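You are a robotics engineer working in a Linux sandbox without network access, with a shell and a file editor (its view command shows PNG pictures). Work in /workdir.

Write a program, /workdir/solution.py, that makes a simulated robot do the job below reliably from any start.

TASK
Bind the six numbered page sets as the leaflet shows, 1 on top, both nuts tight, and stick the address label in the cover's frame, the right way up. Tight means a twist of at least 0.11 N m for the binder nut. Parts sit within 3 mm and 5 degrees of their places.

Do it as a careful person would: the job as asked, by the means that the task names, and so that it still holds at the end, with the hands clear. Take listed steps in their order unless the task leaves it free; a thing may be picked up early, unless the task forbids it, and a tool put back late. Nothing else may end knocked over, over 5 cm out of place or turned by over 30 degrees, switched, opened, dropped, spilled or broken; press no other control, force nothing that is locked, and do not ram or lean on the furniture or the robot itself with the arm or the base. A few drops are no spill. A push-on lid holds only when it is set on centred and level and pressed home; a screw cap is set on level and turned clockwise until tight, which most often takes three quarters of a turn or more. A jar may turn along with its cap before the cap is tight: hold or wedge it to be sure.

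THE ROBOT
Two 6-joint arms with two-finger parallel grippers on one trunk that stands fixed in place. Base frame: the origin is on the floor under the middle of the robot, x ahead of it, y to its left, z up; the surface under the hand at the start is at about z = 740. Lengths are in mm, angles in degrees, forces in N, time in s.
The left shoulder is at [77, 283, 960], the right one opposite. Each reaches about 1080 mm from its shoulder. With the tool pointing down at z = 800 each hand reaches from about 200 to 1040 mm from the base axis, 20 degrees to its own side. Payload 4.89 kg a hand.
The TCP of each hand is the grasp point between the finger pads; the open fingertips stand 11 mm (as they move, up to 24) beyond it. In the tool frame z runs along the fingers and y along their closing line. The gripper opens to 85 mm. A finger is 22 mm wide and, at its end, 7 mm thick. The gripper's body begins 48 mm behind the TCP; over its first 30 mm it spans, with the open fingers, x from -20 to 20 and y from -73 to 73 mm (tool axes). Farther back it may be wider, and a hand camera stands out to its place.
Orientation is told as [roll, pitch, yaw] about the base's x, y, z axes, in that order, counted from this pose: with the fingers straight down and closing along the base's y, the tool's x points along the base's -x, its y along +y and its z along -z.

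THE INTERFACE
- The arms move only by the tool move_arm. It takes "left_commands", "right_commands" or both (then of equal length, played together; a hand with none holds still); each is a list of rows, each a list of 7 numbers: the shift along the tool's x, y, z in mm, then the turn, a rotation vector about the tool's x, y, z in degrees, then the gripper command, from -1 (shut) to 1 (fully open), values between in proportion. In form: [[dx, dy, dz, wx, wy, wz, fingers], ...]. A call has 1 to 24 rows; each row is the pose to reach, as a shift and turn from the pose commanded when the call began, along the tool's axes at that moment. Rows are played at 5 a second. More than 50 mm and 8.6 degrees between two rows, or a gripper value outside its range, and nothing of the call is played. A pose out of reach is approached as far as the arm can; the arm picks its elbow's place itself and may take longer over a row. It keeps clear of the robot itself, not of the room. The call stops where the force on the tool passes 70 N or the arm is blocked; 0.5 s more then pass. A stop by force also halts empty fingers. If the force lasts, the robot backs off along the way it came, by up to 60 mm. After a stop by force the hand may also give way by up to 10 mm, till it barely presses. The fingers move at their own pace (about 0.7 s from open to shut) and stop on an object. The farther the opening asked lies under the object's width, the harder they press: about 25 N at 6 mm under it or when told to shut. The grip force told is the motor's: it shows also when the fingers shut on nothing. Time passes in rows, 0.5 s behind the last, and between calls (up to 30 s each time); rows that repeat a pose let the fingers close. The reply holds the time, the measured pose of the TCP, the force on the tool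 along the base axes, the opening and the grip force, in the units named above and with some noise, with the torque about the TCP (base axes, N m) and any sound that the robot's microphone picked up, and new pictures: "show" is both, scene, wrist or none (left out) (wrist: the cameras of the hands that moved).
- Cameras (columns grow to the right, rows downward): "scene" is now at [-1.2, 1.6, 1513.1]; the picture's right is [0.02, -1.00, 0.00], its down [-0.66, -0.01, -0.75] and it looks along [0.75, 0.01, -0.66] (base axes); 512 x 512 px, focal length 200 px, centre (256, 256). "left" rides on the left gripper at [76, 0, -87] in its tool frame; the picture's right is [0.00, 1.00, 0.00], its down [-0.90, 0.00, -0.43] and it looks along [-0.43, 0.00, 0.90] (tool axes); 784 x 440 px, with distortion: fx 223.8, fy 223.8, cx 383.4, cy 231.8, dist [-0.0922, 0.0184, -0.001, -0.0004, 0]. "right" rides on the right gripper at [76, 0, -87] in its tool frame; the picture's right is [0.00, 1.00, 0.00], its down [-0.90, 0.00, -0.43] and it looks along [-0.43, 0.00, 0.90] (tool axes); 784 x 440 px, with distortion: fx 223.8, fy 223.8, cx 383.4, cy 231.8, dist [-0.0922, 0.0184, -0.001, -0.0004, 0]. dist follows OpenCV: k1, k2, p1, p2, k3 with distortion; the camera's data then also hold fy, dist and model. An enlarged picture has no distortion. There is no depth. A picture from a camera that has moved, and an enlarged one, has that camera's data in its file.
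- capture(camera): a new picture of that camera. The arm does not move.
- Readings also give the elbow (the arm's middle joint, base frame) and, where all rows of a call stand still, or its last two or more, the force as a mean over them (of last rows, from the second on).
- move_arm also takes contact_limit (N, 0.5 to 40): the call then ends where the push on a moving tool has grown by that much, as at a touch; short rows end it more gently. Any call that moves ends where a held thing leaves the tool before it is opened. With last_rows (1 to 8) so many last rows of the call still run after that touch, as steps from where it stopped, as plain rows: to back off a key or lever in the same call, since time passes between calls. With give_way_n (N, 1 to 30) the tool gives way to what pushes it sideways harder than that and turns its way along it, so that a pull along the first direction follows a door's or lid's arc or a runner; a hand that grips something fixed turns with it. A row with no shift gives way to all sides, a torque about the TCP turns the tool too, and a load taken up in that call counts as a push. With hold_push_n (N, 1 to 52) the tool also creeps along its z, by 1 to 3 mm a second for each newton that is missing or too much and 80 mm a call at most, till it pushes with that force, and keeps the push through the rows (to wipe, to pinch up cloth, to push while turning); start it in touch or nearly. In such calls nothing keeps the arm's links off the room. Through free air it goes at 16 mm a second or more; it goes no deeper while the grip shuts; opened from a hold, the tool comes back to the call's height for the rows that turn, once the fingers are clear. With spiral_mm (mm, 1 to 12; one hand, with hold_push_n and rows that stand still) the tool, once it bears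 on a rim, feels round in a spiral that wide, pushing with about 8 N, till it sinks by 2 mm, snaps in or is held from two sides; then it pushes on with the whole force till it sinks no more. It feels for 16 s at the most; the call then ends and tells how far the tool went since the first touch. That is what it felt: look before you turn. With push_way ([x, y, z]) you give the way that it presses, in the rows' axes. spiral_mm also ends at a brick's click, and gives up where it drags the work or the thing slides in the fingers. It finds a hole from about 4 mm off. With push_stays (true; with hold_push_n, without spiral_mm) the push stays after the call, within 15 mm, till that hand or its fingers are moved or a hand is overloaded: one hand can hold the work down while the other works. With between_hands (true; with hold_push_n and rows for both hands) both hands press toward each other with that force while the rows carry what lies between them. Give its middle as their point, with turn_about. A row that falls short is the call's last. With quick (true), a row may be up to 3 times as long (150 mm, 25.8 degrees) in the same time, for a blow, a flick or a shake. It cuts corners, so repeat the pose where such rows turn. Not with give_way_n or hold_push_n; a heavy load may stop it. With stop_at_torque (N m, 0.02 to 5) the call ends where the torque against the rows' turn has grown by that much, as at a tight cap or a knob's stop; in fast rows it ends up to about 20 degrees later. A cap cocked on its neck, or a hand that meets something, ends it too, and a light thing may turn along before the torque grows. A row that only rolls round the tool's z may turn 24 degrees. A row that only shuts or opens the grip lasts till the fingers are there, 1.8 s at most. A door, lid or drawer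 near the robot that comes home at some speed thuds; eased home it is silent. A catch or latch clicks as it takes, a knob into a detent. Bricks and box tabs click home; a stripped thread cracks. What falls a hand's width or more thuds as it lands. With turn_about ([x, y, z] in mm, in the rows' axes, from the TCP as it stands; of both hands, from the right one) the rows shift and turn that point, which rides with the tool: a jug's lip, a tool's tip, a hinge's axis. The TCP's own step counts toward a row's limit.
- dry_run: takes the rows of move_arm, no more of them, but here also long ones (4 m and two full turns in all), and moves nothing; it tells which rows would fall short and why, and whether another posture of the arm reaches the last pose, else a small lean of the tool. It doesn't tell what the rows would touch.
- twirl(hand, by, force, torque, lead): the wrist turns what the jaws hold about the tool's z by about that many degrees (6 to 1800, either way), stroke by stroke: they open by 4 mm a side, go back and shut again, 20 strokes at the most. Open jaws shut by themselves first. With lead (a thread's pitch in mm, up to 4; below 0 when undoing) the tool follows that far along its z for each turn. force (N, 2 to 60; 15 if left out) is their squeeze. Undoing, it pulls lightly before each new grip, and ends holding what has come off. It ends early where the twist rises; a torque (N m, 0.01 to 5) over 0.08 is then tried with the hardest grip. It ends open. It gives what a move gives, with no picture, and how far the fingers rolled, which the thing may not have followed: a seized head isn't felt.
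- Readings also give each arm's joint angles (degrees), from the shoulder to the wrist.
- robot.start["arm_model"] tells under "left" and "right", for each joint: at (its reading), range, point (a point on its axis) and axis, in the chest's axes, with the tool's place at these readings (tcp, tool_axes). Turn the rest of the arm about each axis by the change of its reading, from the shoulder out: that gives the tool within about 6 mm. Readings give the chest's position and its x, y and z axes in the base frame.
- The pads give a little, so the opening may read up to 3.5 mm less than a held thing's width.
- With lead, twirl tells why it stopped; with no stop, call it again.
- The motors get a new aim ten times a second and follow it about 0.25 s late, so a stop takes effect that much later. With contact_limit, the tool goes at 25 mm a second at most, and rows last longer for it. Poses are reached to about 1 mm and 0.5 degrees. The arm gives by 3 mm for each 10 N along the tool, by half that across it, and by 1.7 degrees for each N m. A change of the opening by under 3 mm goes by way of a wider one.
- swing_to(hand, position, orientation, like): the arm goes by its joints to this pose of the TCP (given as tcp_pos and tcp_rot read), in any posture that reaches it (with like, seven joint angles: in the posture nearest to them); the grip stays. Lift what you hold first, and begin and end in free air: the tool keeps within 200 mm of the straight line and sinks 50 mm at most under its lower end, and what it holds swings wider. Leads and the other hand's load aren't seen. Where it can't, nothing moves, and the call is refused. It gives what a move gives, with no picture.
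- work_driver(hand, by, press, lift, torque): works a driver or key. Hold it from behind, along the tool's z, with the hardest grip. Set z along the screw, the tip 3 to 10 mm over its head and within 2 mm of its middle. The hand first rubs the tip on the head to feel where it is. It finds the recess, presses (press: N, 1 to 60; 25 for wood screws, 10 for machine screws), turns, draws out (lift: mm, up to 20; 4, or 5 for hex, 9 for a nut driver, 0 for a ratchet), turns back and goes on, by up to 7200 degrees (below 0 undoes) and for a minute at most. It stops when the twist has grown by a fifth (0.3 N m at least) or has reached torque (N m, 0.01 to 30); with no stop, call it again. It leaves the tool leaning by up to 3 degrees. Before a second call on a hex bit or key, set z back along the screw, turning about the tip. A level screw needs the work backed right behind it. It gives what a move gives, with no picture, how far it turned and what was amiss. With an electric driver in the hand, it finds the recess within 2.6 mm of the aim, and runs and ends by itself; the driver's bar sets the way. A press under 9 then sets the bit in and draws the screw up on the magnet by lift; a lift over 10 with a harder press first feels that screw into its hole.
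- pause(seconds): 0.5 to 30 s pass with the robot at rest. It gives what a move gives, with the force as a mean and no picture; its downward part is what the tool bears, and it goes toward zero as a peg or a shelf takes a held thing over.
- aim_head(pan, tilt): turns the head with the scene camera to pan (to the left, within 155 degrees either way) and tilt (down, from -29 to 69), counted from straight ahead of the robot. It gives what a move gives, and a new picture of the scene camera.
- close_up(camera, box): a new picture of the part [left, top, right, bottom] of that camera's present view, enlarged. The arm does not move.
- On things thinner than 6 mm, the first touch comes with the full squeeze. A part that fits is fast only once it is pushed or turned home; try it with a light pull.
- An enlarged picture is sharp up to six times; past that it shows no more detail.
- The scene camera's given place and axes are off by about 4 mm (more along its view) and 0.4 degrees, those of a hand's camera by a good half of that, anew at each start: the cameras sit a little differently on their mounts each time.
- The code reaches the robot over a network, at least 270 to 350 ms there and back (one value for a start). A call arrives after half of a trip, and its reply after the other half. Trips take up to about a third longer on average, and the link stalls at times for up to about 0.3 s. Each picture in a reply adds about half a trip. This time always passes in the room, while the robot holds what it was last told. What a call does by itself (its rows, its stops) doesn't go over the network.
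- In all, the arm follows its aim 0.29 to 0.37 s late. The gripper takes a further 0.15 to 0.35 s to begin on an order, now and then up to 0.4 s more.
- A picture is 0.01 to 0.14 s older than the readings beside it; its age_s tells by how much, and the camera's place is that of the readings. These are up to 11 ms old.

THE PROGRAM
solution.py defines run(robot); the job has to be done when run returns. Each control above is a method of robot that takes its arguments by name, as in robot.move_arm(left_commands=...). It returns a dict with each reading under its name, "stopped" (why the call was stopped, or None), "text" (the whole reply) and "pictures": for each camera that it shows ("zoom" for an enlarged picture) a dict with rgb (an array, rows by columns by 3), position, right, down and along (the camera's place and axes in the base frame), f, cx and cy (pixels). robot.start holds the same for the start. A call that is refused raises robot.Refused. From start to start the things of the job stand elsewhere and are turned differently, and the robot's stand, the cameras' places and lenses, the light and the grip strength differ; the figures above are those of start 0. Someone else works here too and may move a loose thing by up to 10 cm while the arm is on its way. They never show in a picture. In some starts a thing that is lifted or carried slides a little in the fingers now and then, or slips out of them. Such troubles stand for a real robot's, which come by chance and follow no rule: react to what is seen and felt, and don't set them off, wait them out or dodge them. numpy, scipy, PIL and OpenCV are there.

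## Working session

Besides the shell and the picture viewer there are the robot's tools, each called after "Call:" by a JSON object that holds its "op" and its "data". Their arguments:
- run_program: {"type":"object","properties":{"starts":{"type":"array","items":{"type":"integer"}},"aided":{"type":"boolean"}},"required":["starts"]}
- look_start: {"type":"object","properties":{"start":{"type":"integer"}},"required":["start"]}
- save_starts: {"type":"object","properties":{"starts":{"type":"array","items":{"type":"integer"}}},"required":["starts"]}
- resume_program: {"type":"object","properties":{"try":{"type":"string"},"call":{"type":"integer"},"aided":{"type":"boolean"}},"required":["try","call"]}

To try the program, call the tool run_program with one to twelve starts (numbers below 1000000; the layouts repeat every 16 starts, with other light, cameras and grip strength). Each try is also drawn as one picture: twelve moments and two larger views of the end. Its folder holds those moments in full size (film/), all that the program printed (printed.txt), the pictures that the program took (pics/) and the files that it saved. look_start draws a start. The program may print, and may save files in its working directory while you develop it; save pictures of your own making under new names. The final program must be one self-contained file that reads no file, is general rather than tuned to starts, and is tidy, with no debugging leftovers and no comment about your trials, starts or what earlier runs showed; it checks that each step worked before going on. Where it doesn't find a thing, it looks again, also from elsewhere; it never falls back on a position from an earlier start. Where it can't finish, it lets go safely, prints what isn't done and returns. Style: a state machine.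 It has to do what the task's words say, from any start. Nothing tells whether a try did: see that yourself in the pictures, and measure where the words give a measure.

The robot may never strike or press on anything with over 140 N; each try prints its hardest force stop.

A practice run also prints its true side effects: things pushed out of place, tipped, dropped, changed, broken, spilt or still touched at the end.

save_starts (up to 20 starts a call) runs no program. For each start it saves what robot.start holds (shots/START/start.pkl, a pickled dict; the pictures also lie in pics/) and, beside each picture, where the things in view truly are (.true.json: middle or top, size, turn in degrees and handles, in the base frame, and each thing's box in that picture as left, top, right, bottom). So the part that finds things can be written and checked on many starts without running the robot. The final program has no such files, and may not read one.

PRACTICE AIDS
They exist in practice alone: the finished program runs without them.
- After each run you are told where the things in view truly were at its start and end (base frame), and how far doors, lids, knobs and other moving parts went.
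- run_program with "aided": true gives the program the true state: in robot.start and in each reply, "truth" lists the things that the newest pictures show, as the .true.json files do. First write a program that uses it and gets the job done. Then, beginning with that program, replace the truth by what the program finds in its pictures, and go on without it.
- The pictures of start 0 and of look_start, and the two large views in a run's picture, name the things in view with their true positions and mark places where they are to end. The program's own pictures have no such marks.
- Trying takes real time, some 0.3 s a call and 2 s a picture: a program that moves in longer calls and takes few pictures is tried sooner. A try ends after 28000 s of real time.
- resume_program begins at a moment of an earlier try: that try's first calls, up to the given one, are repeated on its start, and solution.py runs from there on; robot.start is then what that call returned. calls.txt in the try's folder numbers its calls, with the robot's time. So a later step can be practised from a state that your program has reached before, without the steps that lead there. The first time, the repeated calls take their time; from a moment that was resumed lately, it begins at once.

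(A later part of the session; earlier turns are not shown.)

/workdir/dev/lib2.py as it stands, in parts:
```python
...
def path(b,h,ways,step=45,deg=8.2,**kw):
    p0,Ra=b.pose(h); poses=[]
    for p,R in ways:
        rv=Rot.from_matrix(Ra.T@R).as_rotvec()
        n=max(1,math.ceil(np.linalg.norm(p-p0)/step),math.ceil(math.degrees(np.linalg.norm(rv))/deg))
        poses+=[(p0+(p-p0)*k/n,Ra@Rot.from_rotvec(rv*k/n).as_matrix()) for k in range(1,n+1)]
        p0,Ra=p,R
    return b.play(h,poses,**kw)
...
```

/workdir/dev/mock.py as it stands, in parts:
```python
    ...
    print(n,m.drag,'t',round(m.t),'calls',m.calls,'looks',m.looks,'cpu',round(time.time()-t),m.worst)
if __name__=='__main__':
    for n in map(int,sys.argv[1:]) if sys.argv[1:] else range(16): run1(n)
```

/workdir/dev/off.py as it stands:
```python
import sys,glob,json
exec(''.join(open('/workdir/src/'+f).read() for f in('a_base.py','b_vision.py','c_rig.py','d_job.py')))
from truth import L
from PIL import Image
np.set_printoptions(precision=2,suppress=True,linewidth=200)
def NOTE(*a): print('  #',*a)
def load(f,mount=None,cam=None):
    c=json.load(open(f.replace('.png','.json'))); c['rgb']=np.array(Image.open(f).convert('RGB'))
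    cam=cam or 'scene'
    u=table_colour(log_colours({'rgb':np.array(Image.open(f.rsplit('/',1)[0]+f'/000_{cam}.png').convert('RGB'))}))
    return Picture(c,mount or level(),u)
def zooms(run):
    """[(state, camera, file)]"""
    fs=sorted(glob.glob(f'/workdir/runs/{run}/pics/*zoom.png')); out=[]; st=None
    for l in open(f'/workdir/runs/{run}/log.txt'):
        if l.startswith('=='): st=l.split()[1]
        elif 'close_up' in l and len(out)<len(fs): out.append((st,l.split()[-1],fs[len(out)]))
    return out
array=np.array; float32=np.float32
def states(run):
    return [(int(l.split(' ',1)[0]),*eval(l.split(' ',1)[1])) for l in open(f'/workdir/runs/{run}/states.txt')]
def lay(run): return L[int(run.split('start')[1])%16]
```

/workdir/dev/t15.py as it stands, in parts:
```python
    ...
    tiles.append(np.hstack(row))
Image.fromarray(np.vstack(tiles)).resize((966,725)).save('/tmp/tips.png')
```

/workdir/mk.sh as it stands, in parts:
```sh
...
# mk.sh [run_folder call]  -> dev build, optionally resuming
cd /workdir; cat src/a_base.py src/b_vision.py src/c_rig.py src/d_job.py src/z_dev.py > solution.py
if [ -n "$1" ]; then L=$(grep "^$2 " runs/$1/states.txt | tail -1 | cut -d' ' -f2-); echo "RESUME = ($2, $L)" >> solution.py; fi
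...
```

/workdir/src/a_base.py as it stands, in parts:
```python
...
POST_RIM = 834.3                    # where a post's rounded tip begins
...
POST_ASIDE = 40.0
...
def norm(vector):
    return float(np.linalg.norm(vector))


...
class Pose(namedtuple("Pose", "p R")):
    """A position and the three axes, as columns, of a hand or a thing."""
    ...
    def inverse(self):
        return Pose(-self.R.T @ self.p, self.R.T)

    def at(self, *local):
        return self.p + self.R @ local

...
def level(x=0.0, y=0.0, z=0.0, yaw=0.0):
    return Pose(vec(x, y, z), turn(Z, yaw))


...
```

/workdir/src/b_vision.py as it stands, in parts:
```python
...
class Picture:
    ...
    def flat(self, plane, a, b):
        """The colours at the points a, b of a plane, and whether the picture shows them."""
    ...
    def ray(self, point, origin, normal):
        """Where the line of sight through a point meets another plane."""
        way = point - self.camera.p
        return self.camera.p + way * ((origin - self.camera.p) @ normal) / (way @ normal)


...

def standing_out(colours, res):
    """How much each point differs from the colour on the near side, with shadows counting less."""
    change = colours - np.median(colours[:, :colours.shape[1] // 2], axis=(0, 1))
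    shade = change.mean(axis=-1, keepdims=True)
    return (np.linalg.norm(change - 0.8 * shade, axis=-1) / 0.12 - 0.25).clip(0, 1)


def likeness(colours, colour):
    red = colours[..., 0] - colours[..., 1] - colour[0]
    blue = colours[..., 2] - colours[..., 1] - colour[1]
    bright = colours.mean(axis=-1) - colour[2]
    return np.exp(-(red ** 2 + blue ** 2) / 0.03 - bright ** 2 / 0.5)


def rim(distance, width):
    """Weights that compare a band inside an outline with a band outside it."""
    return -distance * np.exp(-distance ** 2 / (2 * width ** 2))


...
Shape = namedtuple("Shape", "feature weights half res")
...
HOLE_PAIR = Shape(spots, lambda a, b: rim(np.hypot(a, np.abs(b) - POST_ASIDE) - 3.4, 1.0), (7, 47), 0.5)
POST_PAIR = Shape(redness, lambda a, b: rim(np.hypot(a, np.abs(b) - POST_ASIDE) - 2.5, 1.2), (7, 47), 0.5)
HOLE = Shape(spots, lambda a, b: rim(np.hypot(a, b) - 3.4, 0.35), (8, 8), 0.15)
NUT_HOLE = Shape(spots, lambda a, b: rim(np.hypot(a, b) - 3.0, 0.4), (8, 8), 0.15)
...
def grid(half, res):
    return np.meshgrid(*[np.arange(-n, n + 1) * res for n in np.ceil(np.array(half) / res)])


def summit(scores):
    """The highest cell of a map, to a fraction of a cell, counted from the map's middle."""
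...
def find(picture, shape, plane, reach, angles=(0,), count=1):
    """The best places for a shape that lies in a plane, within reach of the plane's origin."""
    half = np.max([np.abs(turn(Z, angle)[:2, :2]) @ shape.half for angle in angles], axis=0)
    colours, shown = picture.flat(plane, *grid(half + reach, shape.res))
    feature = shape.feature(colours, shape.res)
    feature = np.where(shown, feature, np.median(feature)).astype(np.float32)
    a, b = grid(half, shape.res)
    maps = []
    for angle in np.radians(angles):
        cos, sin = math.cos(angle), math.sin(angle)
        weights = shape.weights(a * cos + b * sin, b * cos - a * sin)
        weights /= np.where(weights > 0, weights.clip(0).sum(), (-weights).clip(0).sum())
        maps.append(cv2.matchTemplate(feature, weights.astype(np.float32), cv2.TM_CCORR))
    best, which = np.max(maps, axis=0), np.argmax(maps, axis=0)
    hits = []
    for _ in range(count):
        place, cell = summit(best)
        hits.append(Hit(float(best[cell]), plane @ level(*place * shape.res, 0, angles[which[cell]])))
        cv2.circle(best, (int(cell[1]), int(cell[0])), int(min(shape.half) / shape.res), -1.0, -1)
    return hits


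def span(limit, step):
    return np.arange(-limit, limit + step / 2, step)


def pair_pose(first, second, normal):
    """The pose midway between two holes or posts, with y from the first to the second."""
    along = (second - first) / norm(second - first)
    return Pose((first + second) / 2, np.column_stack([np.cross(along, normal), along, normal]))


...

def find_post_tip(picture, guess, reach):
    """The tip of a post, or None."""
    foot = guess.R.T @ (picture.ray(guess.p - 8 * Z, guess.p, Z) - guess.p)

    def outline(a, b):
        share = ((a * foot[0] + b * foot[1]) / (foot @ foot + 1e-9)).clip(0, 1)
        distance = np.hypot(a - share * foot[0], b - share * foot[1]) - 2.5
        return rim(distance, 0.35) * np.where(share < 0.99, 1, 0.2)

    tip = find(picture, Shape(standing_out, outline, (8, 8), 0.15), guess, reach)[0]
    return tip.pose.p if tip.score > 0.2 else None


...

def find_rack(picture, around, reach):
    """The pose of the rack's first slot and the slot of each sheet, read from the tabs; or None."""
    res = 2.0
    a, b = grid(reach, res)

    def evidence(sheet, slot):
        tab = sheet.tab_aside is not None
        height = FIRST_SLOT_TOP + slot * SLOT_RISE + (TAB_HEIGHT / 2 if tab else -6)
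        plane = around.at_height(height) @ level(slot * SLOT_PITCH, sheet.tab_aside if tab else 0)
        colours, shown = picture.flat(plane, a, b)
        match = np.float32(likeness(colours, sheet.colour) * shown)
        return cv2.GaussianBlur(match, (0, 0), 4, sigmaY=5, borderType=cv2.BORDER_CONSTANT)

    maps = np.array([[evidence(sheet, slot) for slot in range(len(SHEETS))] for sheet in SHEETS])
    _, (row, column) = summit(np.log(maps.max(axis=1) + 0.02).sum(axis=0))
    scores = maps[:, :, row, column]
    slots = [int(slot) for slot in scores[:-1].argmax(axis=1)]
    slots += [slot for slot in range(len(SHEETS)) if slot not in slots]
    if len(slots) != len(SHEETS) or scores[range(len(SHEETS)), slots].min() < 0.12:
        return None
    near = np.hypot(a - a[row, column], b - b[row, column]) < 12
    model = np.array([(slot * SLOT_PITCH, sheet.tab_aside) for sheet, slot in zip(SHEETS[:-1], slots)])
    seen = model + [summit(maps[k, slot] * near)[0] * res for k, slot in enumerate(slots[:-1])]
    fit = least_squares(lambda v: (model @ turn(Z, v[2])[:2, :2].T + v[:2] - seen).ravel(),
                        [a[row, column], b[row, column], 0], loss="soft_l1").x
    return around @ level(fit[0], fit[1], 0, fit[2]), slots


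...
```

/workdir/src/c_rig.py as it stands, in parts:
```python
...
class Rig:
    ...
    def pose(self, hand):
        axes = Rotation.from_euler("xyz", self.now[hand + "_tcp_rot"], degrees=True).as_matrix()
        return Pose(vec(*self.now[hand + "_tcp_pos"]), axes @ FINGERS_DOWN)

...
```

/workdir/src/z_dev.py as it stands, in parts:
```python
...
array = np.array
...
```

```bash
cd /workdir/dev; cat > t16.py <<'EOF'
from off import *
import pickle
# collect tip views
items=[]
for run in ('034_start0','034_start3','034_start7','034_start1','034_start10','034_start14'):
    zs=zooms(run); B=lay(run)[3]; posts=level(B[0]+62,B[1],POST_RIM)
    sts=states(run)
    cal=[z for z in zs if z[0]=='calibrate']
    for z in cal:
        pic=load(z[2],None,z[1])
        loc=pic.camera.inverse().at(*posts.p); px=pic.centre+pic.focal*loc[:2]/loc[2]
        if abs(px[0]-392)>150 or abs(px[1]-220)>150 or loc[2]>300: continue
        items.append((run,'cal',z[1],z[2],None,posts))
    ts=[s for s in sts if s[1]=='thread_sheet']
    if ts:
        for z in [z for z in zs if z[0]=='thread_sheet']:
            items.append((run,'thr',z[1],z[2],tuple(ts[0][3]['mount']['right']),ts[0][2]['posts']))
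        z=[z for z in zs if z[0]=='set_bar'][0]
        items.append((run,'bar',z[1],z[2],tuple(ts[0][3]['mount'][z[1]]),ts[0][2]['posts']))
for run in ('030_start9','030_start14','030_start10'):
    zs=[z for z in zooms(run) if z[0]=='check_sheet']
    sts=[s for s in states(run) if s[1]=='check_sheet']
    posts=sts[0][2]['posts']; m=sts[0][3]['mount']['right']
    for k in range(len(sts)): items.append((run,'chk','right',zs[2*k+1][2],tuple(m),posts))
items=[(*i[:5],tuple(i[5])) for i in items]
pickle.dump(items,open('/tmp/tipitems.pkl','wb')); print(len(items),Counter((i[0],i[1]) for i in items))
EOF
python3 t16.py
cat > t17.py <<'EOF'
from off import *
import pickle
items=pickle.load(open('/tmp/tipitems.pkl','rb'))
def pics(sel=None):
    for k,(run,kind,cam,f,m,posts) in enumerate(items):
        if sel is not None and k not in sel: continue
        pic=load(f,m and Pose(*m),cam); posts=Pose(*posts)
        if kind=='cal': posts=find(pic,POST_PAIR,posts,10,span(4,1))[0].pose
        yield k,run,kind,cam,pic,posts
if __name__=='__main__':
    tiles=[]
    for k,run,kind,cam,pic,posts in pics():
        a,b=grid((7,7),0.2); row=[]
        for side in(-1,1):
            c,_=pic.flat(posts@level(0,40*side),a,b)
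            row.append((np.exp(c)*60).clip(0,255).astype(np.uint8))
        t=np.hstack(row).copy(); cv2.putText(t,str(k),(1,10),0,0.4,(255,255,0)); tiles.append(t)
    while len(tiles)%9: tiles.append(0*tiles[0])
    Image.fromarray(np.vstack([np.hstack(tiles[i:i+9]) for i in range(0,len(tiles),9)])).save('/tmp/tips.png')
EOF
python3 t17.py
```

```text
Traceback (most recent call last):
  File "/workdir/dev/t16.py", line 22, in <module>
    sts=[s for s in states(run) if s[1]=='check_sheet']
                    ~~~~~~^^^^^
  File "/workdir/dev/off.py", line 21, in states
    return [(int(l.split(' ',1)[0]),*eval(l.split(' ',1)[1])) for l in open(f'/workdir/runs/{run}/states.txt')]
                                     ~~~~^^^^^^^^^^^^^^^^^^^
  File "<string>", line 1, in <module>
TypeError: Grasp.__new__() got an unexpected keyword argument 'place'
Traceback (most recent call last):
  File "/workdir/dev/t17.py", line 3, in <module>
    items=pickle.load(open('/tmp/tipitems.pkl','rb'))
                      ~~~~^^^^^^^^^^^^^^^^^^^^^^^^^^
FileNotFoundError: [Errno 2] No such file or directory: '/tmp/tipitems.pkl'
```

View /tmp/tips.png

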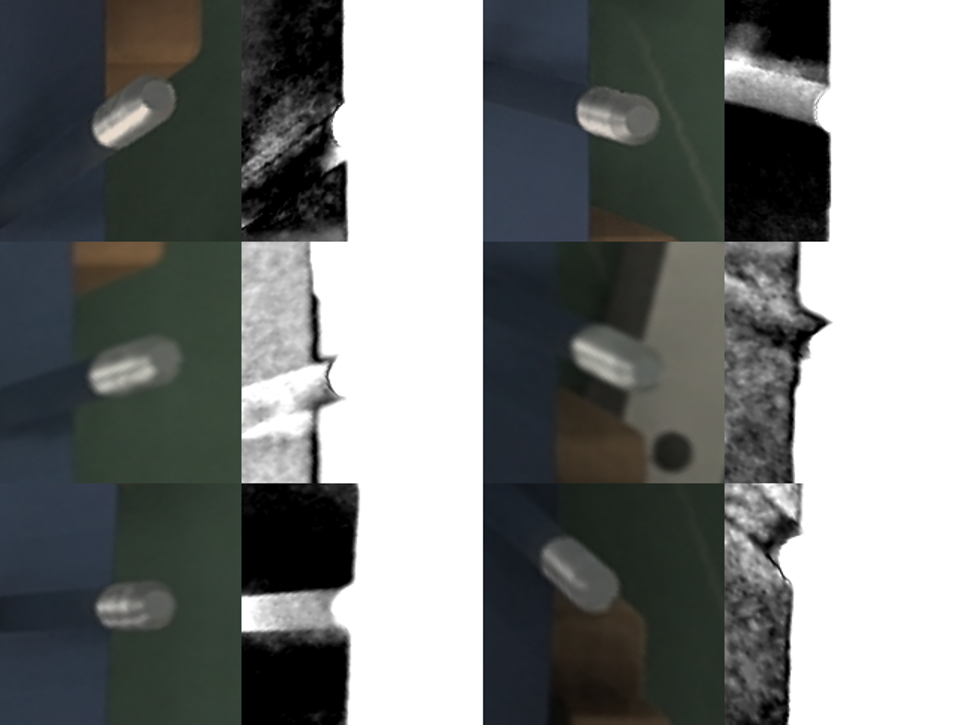

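```bash
cd /workdir/dev; sed -i "s/^for run in ('030_start9'/import off; off.Grasp=lambda **k: None\nfor run in ('030_start9'/" t16.py; python3 t16.py && python3 t17.py
```

```text
99 Counter({('034_start1', 'cal'): 20, ('034_start7', 'thr'): 12, ('034_start3', 'thr'): 10, ('034_start0', 'thr'): 7, ('030_start9', 'chk'): 7, ('030_start14', 'chk'): 7, ('030_start10', 'chk'): 7, ('034_start0', 'cal'): 6, ('034_start3', 'cal'): 6, ('034_start7', 'cal'): 6, ('034_start10', 'cal'): 4, ('034_start14', 'cal'): 4, ('034_start0', 'bar'): 1, ('034_start3', 'bar'): 1, ('034_start7', 'bar'): 1})
```

View /tmp/tips.png

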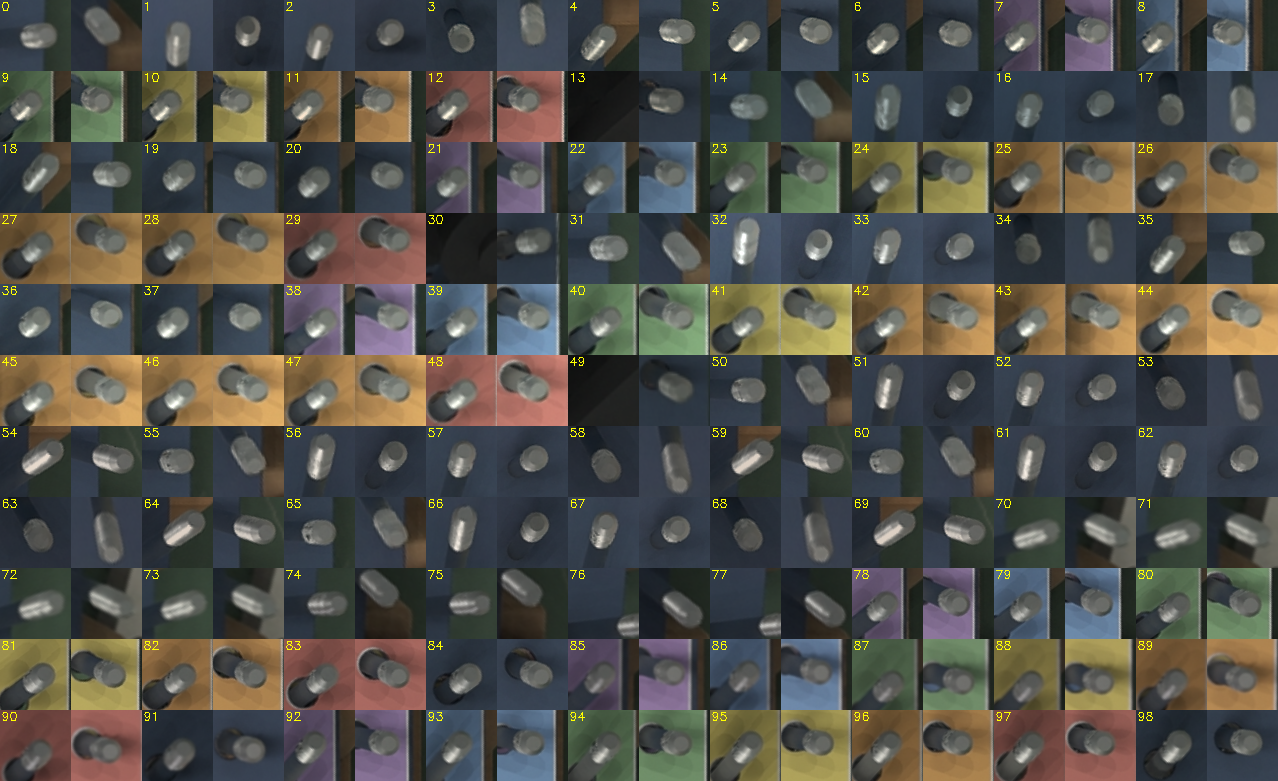

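```bash
cd /workdir/dev; cat > t18.py <<'EOF'
from t17 import *
import sys
SIG=float(sys.argv[1]); WID=float(sys.argv[2]); LOGC=int(sys.argv[3])
def edges(colours,res):
    c=colours if LOGC else np.exp(colours/2)*2
    smooth=cv2.GaussianBlur(c,(0,0),SIG/res)
    db,da=np.gradient(smooth,res,axis=(0,1))
    tensor=((da+1j*db)**2).sum(axis=-1)
    energy=cv2.GaussianBlur((da**2+db**2).sum(axis=-1),(0,0),0.7/res)
    return tensor/(energy+0.01)
def tipf(picture,guess,reach):
    res=0.15
    foot = guess.R.T @ (picture.ray(guess.p - 6 * Z, guess.p, Z) - guess.p)
    a,b=grid((7,7),res)
    share = ((a * foot[0] + b * foot[1]) / (foot @ foot + 1e-9)).clip(0, 1)
    off=a - share * foot[0]+1j*(b - share * foot[1])
    w=np.exp(-(abs(off)-2.5)**2/(2*WID**2))*np.where(share<0.99,1,0.0)
    w=w/w.sum()*np.exp(2j*np.angle(off))
    c,_=picture.flat(guess,*grid((7+reach,7+reach),res))
    e=edges(c,res)
    m=cv2.matchTemplate(np.dstack([e.real,e.imag]).astype(np.float32),np.dstack([w.real,w.imag]).astype(np.float32),cv2.TM_CCORR)
    place,cell=summit(m)
    m2=m.copy(); cv2.circle(m2,(int(cell[1]),int(cell[0])),10,-1,-1)
    return m[cell],m2.max(),guess.at(*place*res,0)
import pickle,os
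if not os.path.exists('/tmp/tippics.pkl'):
    pass
out=[]
tiles=[]
for k,run,kind,cam,pic,posts in pics():
    B=lay(run)[3]; T=level(B[0]+62,B[1],POST_RIM)
    r=[tipf(pic,posts@level(0,40*s),4) for s in(-1,1)]
    p=T.inverse()@pair_pose(r[0][2],r[1][2],Z)
    sp=norm(r[1][2]-r[0][2])
    out.append((kind,r[0][0],r[1][0],r[0][1],r[1][1],*p.p[:2],p.yaw,sp))
    if len(sys.argv)>4: print(k,run[4:],kind,cam[0],np.array(out[-1][1:]))
    a,b=grid((7,7),0.2); row=[]
    for x in r:
        c,_=pic.flat(Pose(x[2],posts.R),a,b); t=(np.exp(c)*60).clip(0,255).astype(np.uint8).copy()
        cv2.circle(t,(35*16,35*16),int(12.5*16),(255,0,0),1,cv2.LINE_AA,4); row.append(t)
    t=np.hstack(row).copy(); cv2.putText(t,str(k),(1,10),0,0.4,(255,255,0)); tiles.append(t)
Image.fromarray(np.vstack([np.hstack(tiles[i:i+9]) for i in range(0,len(tiles),9)])).save('/tmp/tips.png')
for kind in('thr','chk','cal'):
    o=np.array([x[1:] for x in out if x[0]==kind]); print(kind,'med',np.median(o,0),'sd',o.std(0),'min',o.min(0)[:2])
EOF
timeout 500 python3 t18.py 0.15 0.15 1 v
```

```text
0 start0 cal l [ 2.5   2.41  1.1   1.34  2.32  0.9   0.15 79.39]
1 start0 cal l [ 2.03  2.63  1.11  0.78 -3.05 -1.76  0.17 78.77]
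2 start0 cal l [ 1.76  2.79  0.8   0.74 -2.53  1.09  0.01 78.62]
3 start0 cal r [ 3.02  2.23  0.82  1.15 -0.49 -2.11 -0.08 78.45]
4 start0 cal r [ 2.35  2.91  1.09  1.12  1.47  2.51 -0.12 79.17]
5 start0 cal r [ 2.77  2.83  0.95  1.15  3.34  0.49 -0.06 79.7 ]
6 start0 thr r [ 3.03  2.87  1.03  1.14  0.27  0.31 -0.33 79.85]
7 start0 thr r [ 1.05  1.28  0.76  0.79 -0.18  0.09  0.45 79.12]
8 start0 thr r [ 0.82  1.35  0.74  0.75 -1.23  0.36  0.77 79.2 ]
9 start0 thr r [ 1.33  1.56  0.89  0.67 -1.06 -0.38 -0.3  79.36]
10 start0 thr r [ 1.48  1.67  0.8   0.75 -1.44 -0.59 -0.   79.78]
11 start0 thr r [ 1.39  1.64  0.93  0.82 -1.4  -0.64 -0.02 79.77]
12 start0 thr r [ 1.29  1.42  0.84  0.85 -0.71 -0.76 -0.2  79.84]
13 start0 bar r [ 0.65  2.69  0.65  0.94  0.26  0.64  0.76 77.49]
14 start3 cal l [ 2.68  2.37  1.17  1.45  0.05  2.06  0.05 79.81]
15 start3 cal l [ 2.09  2.52  1.24  0.77 -0.19 -5.21 -0.06 80.11]
16 start3 cal l [ 1.88  3.05  0.75  0.69 -2.9  -3.02 -0.06 79.27]
17 start3 cal r [ 2.93  2.04  0.87  1.21 -2.22  1.38 -0.14 81.28]
18 start3 cal r [ 2.62  2.79  1.39  1.11  2.64 -0.6  -0.11 81.87]
19 start3 cal r [ 2.74  2.69  1.2   1.18  0.35 -1.81 -0.07 80.87]
20 start3 thr r [ 2.62  2.6   0.9   1.   -0.37  0.68 -0.33 79.56]
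21 start3 thr r [ 0.93  1.1   0.68  0.77 -0.8   1.02  0.24 78.79]
22 start3 thr r [ 1.05  1.54  0.66  0.68 -0.44  0.26 -0.11 79.59]
23 start3 thr r [ 1.17  1.32  0.81  0.65 -0.43 -0.39 -0.13 79.67]
24 start3 thr r [ 1.59  1.77  0.82  0.66  0.18 -0.24 -0.01 79.5 ]
25 start3 thr r [ 1.28  1.56  0.75  0.75 -0.15 -0.47 -0.14 79.54]
26 start3 thr r [ 1.42  1.78  0.76  1.11  0.51 -0.48 -0.16 79.55]
27 start3 thr r [ 1.43  1.78  0.66  1.    1.06 -0.55 -0.37 79.64]
28 start3 thr r [ 1.37  1.63  0.79  1.1   1.06 -0.86 -0.27 79.57]
29 start3 thr r [ 1.29  1.56  0.76  0.95  1.04 -0.92 -0.34 79.61]
30 start3 bar r [ 0.95  2.33  0.81  1.14  1.2  -2.12  0.13 82.06]
31 start7 cal l [ 2.88  2.34  1.3   1.51  0.81  0.63 -0.09 82.03]
32 start7 cal l [ 2.24  3.05  1.38  0.79 -1.17 -3.4  -0.22 82.16]
33 start7 cal l [ 2.06  3.19  1.    0.55 -2.2  -1.41 -0.28 81.08]
34 start7 cal r [ 2.77  1.98  0.69  1.13  0.42  2.79 -0.17 79.58]
35 start7 cal r [ 2.29  2.72  1.07  1.06 -1.15 -1.53 -0.21 79.16]
36 start7 cal r [ 2.75  2.24  0.94  1.08 -2.39  0.08 -0.11 79.37]
37 start7 thr r [ 2.73  2.19  0.84  1.07 -0.48  0.43 -0.22 79.8 ]
38 start7 thr r [ 0.81  1.44  0.79  0.84  1.46  2.46  0.91 75.81]
39 start7 thr r [ 1.06  1.65  0.75  0.75  0.42  0.3  -0.24 79.79]
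40 start7 thr r [ 1.1   1.52  1.01  0.98 -1.74  2.2  -4.15 76.09]
41 start7 thr r [ 1.61  1.73  0.96  0.96  0.94  0.2  -0.22 79.65]
42 start7 thr r [ 1.26  1.76  0.73  0.75  1.    0.28 -0.2  79.7 ]
43 start7 thr r [ 1.3   1.82  0.84  0.86  0.94  0.17 -0.27 79.78]
44 start7 thr r [ 1.46  1.69  0.78  0.96  0.9  -0.19 -0.26 79.68]
45 start7 thr r [ 1.48  1.81  0.85  0.83  0.95  1.01 -0.24 79.69]
46 start7 thr r [ 1.51  1.69  0.78  0.9   1.02  0.55 -0.23 79.68]
47 start7 thr r [ 1.46  1.78  0.75  0.93  0.93  0.52 -0.26 79.74]
48 start7 thr r [ 1.36  1.73  0.73  0.89  0.37  0.5  -0.22 79.73]
49 start7 bar r [ 1.26  2.34  1.25  1.03  0.48 -0.62 -0.38 81.85]
50 start1 cal l [ 2.86  2.57  1.03  1.39 -1.92  0.72  0.01 80.24]
51 start1 cal l [ 2.37  3.12  1.34  0.81  3.68 -1.35 -0.12 81.17]
52 start1 cal l [ 2.12  3.23  0.91  0.58  1.08 -3.35 -0.16 80.77]
53 start1 cal r [ 2.92  2.27  1.21  1.33 -0.48  1.09  0.13 81.9 ]
54 start1 cal r [ 2.37  2.8   1.34  1.51  0.19 -1.66  0.11 82.03]
55 start1 cal l [ 2.82  2.6   1.16  1.38 -2.12  0.65  0.05 80.16]
56 start1 cal l [ 2.32  3.19  1.23  0.75  3.96 -1.87 -0.12 81.48]
57 start1 cal l [ 2.18  3.3   1.09  0.55  1.53 -3.35 -0.17 80.78]
58 start1 cal r [ 2.91  2.28  1.2   1.43 -0.36  1.11  0.08 81.98]
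59 start1 cal r [ 2.36  2.84  1.3   1.56  0.19 -1.73  0.02 81.9 ]
60 start1 cal l [ 2.91  2.62  1.06  1.45 -1.89  0.58 -0.02 80.37]
61 start1 cal l [ 2.46  3.04  1.3   0.72  3.61 -1.55 -0.13 81.27]
62 start1 cal l [ 2.11  3.11  1.07  0.61  1.35 -3.36 -0.17 80.72]
63 start1 cal r [ 2.96  2.49  1.27  1.5  -0.27  1.25  0.08 82.02]
64 start1 cal r [ 2.36  2.97  1.25  1.56 -0.06 -1.57  0.1  81.88]
65 start1 cal l [ 2.83  2.6   1.06  1.42 -1.66  0.73  0.   80.38]
66 start1 cal l [ 2.36  3.09  1.3   0.71  3.67 -1.54 -0.14 81.17]
67 start1 cal l [ 2.11  3.19  0.93  0.67  0.96 -3.23 -0.2  80.4 ]
68 start1 cal r [ 3.04  2.3   1.16  1.36 -0.36  0.99  0.11 82.04]
69 start1 cal r [ 2.5   2.85  1.39  1.59 -0.01 -1.73  0.18 81.97]
70 start10 cal l [ 1.9   1.49  0.97  1.48  2.05  1.21 -0.03 80.99]
71 start10 cal l [ 1.74  1.53  0.9   1.45  1.2   0.95  0.9  80.24]
72 start10 cal l [ 1.9   1.52  0.93  1.42  1.18  0.65  0.95 80.21]
73 start10 cal l [ 1.92  1.59  0.92  1.34  0.94  0.87  0.81 80.15]
74 start14 cal l [ 2.15  2.68  0.77  1.62 -2.    3.96 -0.08 78.31]
75 start14 cal l [ 1.79  2.65  0.82  1.52 -2.15  3.82 -0.19 78.21]
76 start14 cal l [ 0.84  2.69  0.8   1.57 -5.59  2.22 -5.21 82.17]
77 start14 cal l [ 0.95  2.74  0.84  1.61 -5.61  2.19 -5.61 82.09]
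78 start9 chk r [ 1.11  1.28  1.05  0.71 -0.62 -0.49 -0.24 79.97]
79 start9 chk r [ 1.32  1.58  1.02  0.93 -0.41 -0.48 -0.18 79.97]
80 start9 chk r [ 1.38  1.58  1.08  0.86  0.9  -0.32 -0.15 80.  ]
81 start9 chk r [ 2.22  2.03  1.28  0.93  1.02 -0.39 -0.14 80.  ]
82 start9 chk r [ 1.79  1.86  1.27  1.06  0.83 -0.31 -0.1  80.01]
83 start9 chk r [ 1.65  1.87  1.24  0.94  0.9  -0.31 -0.21 80.02]
84 start9 chk r [ 3.01  2.39  0.91  0.99  1.1  -0.28 -0.17 80.08]
85 start14 chk r [ 0.96  1.13  0.81  0.96  1.23  0.3   0.17 79.88]
86 start14 chk r [ 1.2   1.29  0.73  0.94  1.92  0.09 -0.2  79.86]
87 start14 chk r [ 1.11  1.25  0.73  0.89  1.95  2.37 -0.29 79.38]
88 start14 chk r [ 1.75  1.54  1.06  0.93  1.66  2.11 -0.04 79.72]
89 start14 chk r [ 1.55  1.53  0.94  1.    1.96  1.68  0.14 79.74]
90 start14 chk r [ 1.53  1.48  1.06  0.67  2.06  1.67  0.18 79.83]
91 start14 chk r [ 2.13  2.36  0.96  0.87  2.31  1.55 -0.01 79.95]
92 start10 chk r [ 1.05  1.47  0.84  0.94 -0.3  -1.21 -0.16 80.01]
93 start10 chk r [ 1.34  1.65  0.94  0.88  0.38 -1.25 -0.02 80.  ]
94 start10 chk r [ 0.99  1.28  0.93  0.8  -0.26 -2.87 -2.47 83.44]
95 start10 chk r [ 1.76  2.15  1.23  0.86  1.58 -1.2   0.17 79.96]
96 start10 chk r [ 1.53  1.73  1.11  0.9   0.95 -1.28  0.15 80.01]
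97 start10 chk r [ 1.53  1.58  1.16  0.88  1.04 -1.19  0.09 79.98]
98 start10 chk r [ 2.78  2.71  0.99  1.08  2.13 -1.33  0.18 80.05]
thr med [ 1.36  1.67  0.79  0.85  0.27  0.2  -0.22 79.65] sd [0.51 0.35 0.09 0.14 0.91 0.79 0.8  0.95] min [0.81 1.1 ]
chk med [ 1.53  1.58  1.02  0.93  1.04 -0.32 -0.1  79.98] sd [0.54 0.41 0.16 0.09 0.87 1.31 0.54 0.77] min [0.96 1.13]
cal med [ 2.36  2.68  1.08  1.27 -0.03  0.53 -0.07 80.74] sd [0.49 0.46 0.19 0.35 2.21 2.08 1.14 1.18] min [0.84 1.49]
```

View /tmp/tips.png

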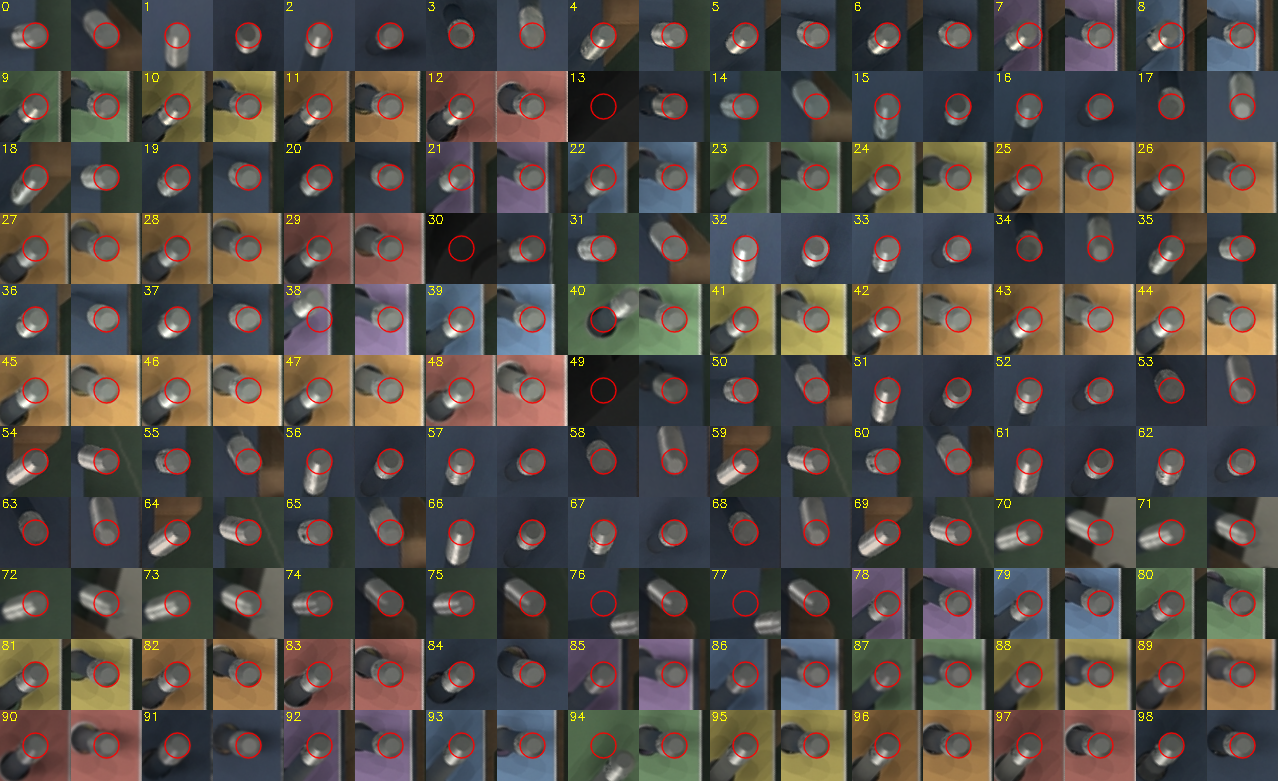

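```bash
cd /workdir; python3 - <<'EOF'
import re
p='src/b_vision.py'; s=open(p).read()
old=s[s.index('def standing_out'):s.index('def likeness')]
new='''def edges(colours, res):
    """The direction of the edges, as the cosine and sine of twice its angle; shadows count less."""
    tints = cv2.GaussianBlur(colours - SHADE * colours.mean(axis=-1, keepdims=True), (0, 0), 1.3)
    along_b, along_a = np.gradient(tints, res, axis=(0, 1))
    doubled = ((along_a + 1j * along_b) ** 2).sum(axis=-1)
    strength = cv2.GaussianBlur((along_a ** 2 + along_b ** 2).sum(axis=-1), (0, 0), 0.7 / res)
    return np.dstack([doubled.real, doubled.imag]) / (strength[..., None] + FLOOR)


SHADE, FLOOR = 0.7, 0.002
'''
s=s.replace(old,new)
s=s.replace('''    feature = shape.feature(colours, shape.res)
    feature = np.where(shown, feature, np.median(feature)).astype(np.float32)
''','''    feature = shape.feature(colours, shape.res).astype(np.float32)
    feature[~shown] = np.median(feature)
''')
old=s[s.index('def find_post_tip('):s.index('def find_rack')]
new='''def tip_outline(picture, tip, width):
    """Weights for the edges of a post's upper end, as the camera sees it."""
    foot = complex(*tip.inverse().at(*picture.ray(tip.p - 6 * Z, tip.p, Z))[:2])

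    def weights(a, b):
        share = ((a + 1j * b) / foot).real.clip(0, 1)
        off_axis = a + 1j * b - share * foot
        doubled = np.exp(2j * np.angle(off_axis) - (abs(off_axis) - 2.5) ** 2 / (2 * width ** 2)) * (share < 1)
        return np.dstack([doubled.real, doubled.imag])

    return weights


def find_post_tips(picture, posts, reach):
    """The tips of the right and the left post, or None."""
    right, left = (tip_outline(picture, posts @ level(0, side * POST_ASIDE), 0.5) for side in (-1, 1))
    pair = Shape(edges, lambda a, b: right(a, b + POST_ASIDE) + left(a, b - POST_ASIDE), (8, 48), 0.3)
    rough = find(picture, pair, posts, reach, span(reach / 8, 0.5))[0].pose
    guesses = [rough @ level(0, side * POST_ASIDE) for side in (-1, 1)]
    tips = [find(picture, Shape(edges, tip_outline(picture, guess, 0.15), (7, 7), 0.15), guess, 2)[0] for guess in guesses]
    NOTE("tips", tips[0].score, tips[1].score)
    if min(tip.score for tip in tips) > TIP_MIN and abs(norm(tips[1].pose.p - tips[0].pose.p) - 2 * POST_ASIDE) < 4:
        return [tip.pose.p for tip in tips]
    return None


TIP_MIN = 0
'''
s=s.replace(old,new)
s=s.replace('''POST_PAIR = Shape(redness, lambda a, b: rim(np.hypot(a, np.abs(b) - POST_ASIDE) - 2.5, 1.2), (7, 47), 0.5)
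''','')
open(p,'w').write(s)
EOF
cd dev; cat > t19.py <<'EOF'
from off import *
import off,pickle,sys,os
items=pickle.load(open('/tmp/tipitems.pkl','rb'))
P=[(k,run,kind,cam,load(f,m and Pose(*m),cam),Pose(*posts)) for k,(run,kind,cam,f,m,posts) in enumerate(items) if k not in range(55,70)]
def test(shade,floor,v=False):
    off.SHADE,off.FLOOR=shade,floor
    out=[];tiles=[]
    for k,run,kind,cam,pic,posts in P:
        B=lay(run)[3]; T=level(B[0]+62,B[1],POST_RIM)
        sc=[]; off.NOTE=lambda *a: sc.extend(a[1:])
        t=find_post_tips(pic,posts,12 if kind=='cal' else 4)
        if not t: print(k,'none',sc); continue
        p=T.inverse()@pair_pose(*t,Z); sp=norm(t[1]-t[0])
        out.append((kind,*sc,*p.p[:2],p.yaw,sp))
        if v or kind!='cal' and (abs(sp-79.8)>0.5 or abs(p.yaw+.1)>0.5): print(k,run[4:],kind,cam[0],np.array(out[-1][1:]))
        a,b=grid((7,7),0.2); row=[]
        for x in t:
            c,_=pic.flat(Pose(x,posts.R),a,b); q=(np.exp(c)*60).clip(0,255).astype(np.uint8).copy()
            cv2.circle(q,(35*16,35*16),int(12.5*16),(255,0,0),1,cv2.LINE_AA,4); row.append(q)
        q=np.hstack(row).copy(); cv2.putText(q,str(k),(1,10),0,0.4,(255,255,0)); tiles.append(q)
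    while len(tiles)%9: tiles.append(0*tiles[0])
    Image.fromarray(np.vstack([np.hstack(tiles[i:i+9]) for i in range(0,len(tiles),9)])).save('/tmp/tips.png')
    for kind in('thr','chk','cal'):
        o=np.array([x[1:] for x in out if x[0]==kind]); print(shade,floor,kind,'med',np.median(o,0),'sd',o.std(0),'min',o.min(0)[:2])
for a in sys.argv[1:]:
    test(*eval(a))
EOF
timeout 550 python3 t19.py 0,0.01 0.85,0.001 0.5,0.004 0.7,0.002
```

```text
8 start0 thr r [ 1.28  1.81 -1.25  0.38  0.74 79.2 ]
13 start0 bar r [ 0.53  3.96 -1.38 -0.47 -1.6  79.7 ]
21 start3 thr r [ 1.35  1.73 -0.43  1.   -0.29 78.75]
23 start3 thr r [ 1.87  1.94 -0.63 -0.1  -0.41 79.14]
30 start3 bar r [ 0.88  3.43  1.17 -2.09  0.08 82.  ]
49 start7 bar r [ 1.61  3.37  0.41 -0.6  -0.42 81.81]
0 0.01 thr med [ 2.08  2.57  0.37  0.23 -0.21 79.71] sd [0.78 0.48 0.81 0.54 0.2  0.24] min [1.22 1.73]
0 0.01 chk med [ 2.39  2.52  1.15 -0.31 -0.06 79.99] sd [0.77 0.57 0.81 1.2  0.14 0.22] min [1.6  1.65]
0 0.01 cal med [ 3.34  3.86 -0.19  0.72 -0.1  80.16] sd [0.68 0.89 1.91 2.31 0.19 1.2 ] min [2.34 1.5 ]
13 start0 bar r [ 0.46  4.03 -0.93 -0.91 -1.03 80.6 ]
24 start3 thr r [ 2.96  2.84 -0.05 -0.2  -0.11 79.26]
28 start3 thr r [ 3.04  2.89  0.88 -0.81 -0.34 79.25]
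30 start3 bar r [ 0.76  3.2   0.82 -1.47 -0.53 80.78]
49 start7 bar r [ 0.92  3.25 -0.27  0.2  -1.69 80.42]
0.85 0.001 thr med [ 3.05  2.95  0.3   0.16 -0.2  79.5 ] sd [0.41 0.35 0.85 0.52 0.11 0.16] min [2.28 2.04]
0.85 0.001 chk med [ 3.39  3.26  1.09 -0.34 -0.04 79.88] sd [0.33 0.32 0.85 1.19 0.14 0.16] min [2.91 2.7 ]
0.85 0.001 cal med [ 3.5   3.47 -0.17  0.77 -0.08 80.28] sd [0.57 0.8  1.92 2.35 0.14 1.19] min [2.39 1.55]
13 start0 bar r [ 0.44  4.02 -1.4  -0.46 -1.64 79.69]
23 start3 thr r [ 1.96  2.15 -0.6  -0.13 -0.37 79.17]
30 start3 bar r [ 0.85  3.35  1.13 -2.   -0.01 81.81]
49 start7 bar r [ 1.49  3.3   0.51 -0.67 -0.33 82.01]
0.5 0.004 thr med [ 2.61  2.81  0.35  0.18 -0.24 79.67] sd [0.7  0.46 0.86 0.51 0.11 0.15] min [1.41 1.81]
0.5 0.004 chk med [ 3.03  2.9   1.16 -0.32 -0.05 79.97] sd [0.63 0.48 0.82 1.19 0.16 0.16] min [1.95 1.93]
0.5 0.004 cal med [ 3.37  3.83 -0.19  0.72 -0.09 80.18] sd [0.64 0.88 1.91 2.33 0.2  1.21] min [2.51 1.49]
13 start0 bar r [ 0.42  4.04 -1.   -0.92 -1.08 80.61]
21 start3 thr r [ 1.8   1.84 -0.84  0.68 -0.83 79.57]
30 start3 bar r [ 0.81  3.28  1.13 -2.02 -0.03 81.85]
49 start7 bar r [ 1.33  3.26  0.73 -0.81 -0.18 82.38]
0.7 0.002 thr med [ 2.88  2.89  0.29  0.17 -0.26 79.57] sd [0.57 0.42 0.84 0.52 0.16 0.13] min [1.8  1.84]
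0.7 0.002 chk med [ 3.31  3.08  1.11 -0.32 -0.05 79.93] sd [0.49 0.41 0.83 1.19 0.15 0.15] min [2.44 2.26]
0.7 0.002 cal med [ 3.35  3.77 -0.18  0.75 -0.09 80.21] sd [0.6  0.83 1.92 2.34 0.17 1.2 ] min [2.52 1.49]
```

```bash
cd /workdir/dev; timeout 550 python3 t19.py 0.85,0.001,1 | cut -c1-90 | grep -vE "cal [lr] " | head -70; 
```

```text
6 start0 thr r [ 4.51  4.09  0.3   0.3  -0.31 79.87]
7 start0 thr r [ 2.53  2.35 -0.72 -0.24 -0.23 79.71]
8 start0 thr r [ 2.47  2.42 -1.93  0.06  0.05 79.64]
9 start0 thr r [ 2.88  2.8  -0.91 -0.6  -0.02 79.73]
10 start0 thr r [ 3.25  3.11 -1.47 -0.61 -0.02 79.68]
11 start0 thr r [ 3.38  3.23 -1.41 -0.66 -0.   79.73]
12 start0 thr r [ 3.31  3.22 -0.71 -0.73 -0.15 79.68]
13 start0 bar r [ 0.46  4.03 -0.93 -0.91 -1.03 80.6 ]
20 start3 thr r [ 3.65  3.45 -0.3   0.66 -0.34 79.66]
21 start3 thr r [ 2.28  2.04 -1.26  0.64 -0.24 79.43]
22 start3 thr r [ 3.17  3.14 -0.45  0.27 -0.05 79.45]
23 start3 thr r [ 2.7   2.65 -0.5  -0.3  -0.15 79.36]
24 start3 thr r [ 2.96  2.84 -0.05 -0.2  -0.11 79.26]
25 start3 thr r [ 3.04  2.98 -0.21 -0.47 -0.06 79.39]
26 start3 thr r [ 3.    2.94  0.36 -0.47 -0.2  79.31]
27 start3 thr r [ 3.11  2.94  0.96 -0.53 -0.36 79.38]
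28 start3 thr r [ 3.04  2.89  0.88 -0.81 -0.34 79.25]
29 start3 thr r [ 3.29  3.07  0.98 -0.93 -0.31 79.45]
30 start3 bar r [ 0.76  3.2   0.82 -1.47 -0.53 80.78]
37 start7 thr r [ 3.72  3.27 -0.43  0.44 -0.25 79.85]
38 start7 thr r [ 2.59  2.66  0.65  0.48 -0.19 79.62]
39 start7 thr r [ 3.04  2.93  0.38  0.31 -0.19 79.56]
40 start7 thr r [ 2.69  2.71  0.83  0.23 -0.21 79.65]
41 start7 thr r [ 2.94  2.86  0.77  0.18 -0.2  79.39]
42 start7 thr r [ 3.02  3.04  0.91  0.29 -0.28 79.54]
43 start7 thr r [ 3.06  2.95  0.87  0.16 -0.22 79.58]
44 start7 thr r [ 3.07  2.96  0.75 -0.2  -0.23 79.5 ]
45 start7 thr r [ 3.08  3.01  0.8   1.   -0.24 79.47]
46 start7 thr r [ 3.06  2.91  0.85  0.56 -0.23 79.44]
47 start7 thr r [ 3.05  2.97  0.73  0.51 -0.2  79.42]
48 start7 thr r [ 3.11  2.99  0.23  0.51 -0.19 79.44]
49 start7 bar r [ 0.92  3.25 -0.27  0.2  -1.69 80.42]
78 start9 chk r [ 2.92  2.84 -0.74 -0.51 -0.27 79.92]
79 start9 chk r [ 3.23  3.24 -0.48 -0.5  -0.1  79.87]
80 start9 chk r [ 3.1   3.    0.86 -0.32 -0.13 79.93]
81 start9 chk r [ 3.32  3.25  0.9  -0.42 -0.06 79.81]
82 start9 chk r [ 3.42  3.34  0.73 -0.34 -0.04 79.85]
83 start9 chk r [ 3.64  3.46  0.88 -0.34 -0.12 79.9 ]
84 start9 chk r [ 4.11  3.83  1.19 -0.31 -0.13 80.13]
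85 start14 chk r [ 2.99  2.77  1.09  0.32  0.17 79.76]
86 start14 chk r [ 3.39  3.14  1.85  0.13 -0.2  79.73]
87 start14 chk r [ 2.91  2.7   2.02  2.23 -0.09 79.5 ]
88 start14 chk r [ 3.35  3.06  1.55  2.16 -0.08 79.49]
89 start14 chk r [ 3.38  3.15  1.92  1.74  0.12 79.59]
90 start14 chk r [ 3.49  3.28  2.02  1.71  0.13 79.67]
91 start14 chk r [ 3.51  3.57  2.4   1.51  0.   79.99]
92 start10 chk r [ 3.32  3.26 -0.32 -1.19 -0.15 79.92]
93 start10 chk r [ 3.6   3.37  0.34 -1.25  0.   79.85]
94 start10 chk r [ 2.99  2.97  1.59 -1.14  0.16 79.89]
95 start10 chk r [ 3.45  3.27  1.51 -1.21  0.21 79.88]
96 start10 chk r [ 3.49  3.34  0.91 -1.3   0.17 79.9 ]
97 start10 chk r [ 3.6   3.49  0.99 -1.2   0.12 79.9 ]
98 start10 chk r [ 4.21  4.09  2.16 -1.35  0.19 80.06]
0.85 0.001 thr med [ 3.05  2.95  0.3   0.16 -0.2  79.5 ] sd [0.41 0.35 0.85 0.52 0.11 0.16
0.85 0.001 chk med [ 3.39  3.26  1.09 -0.34 -0.04 79.88] sd [0.33 0.32 0.85 1.19 0.14 0.16
0.85 0.001 cal med [ 3.5   3.47 -0.17  0.77 -0.08 80.28] sd [0.57 0.8  1.92 2.35 0.14 1.19
```

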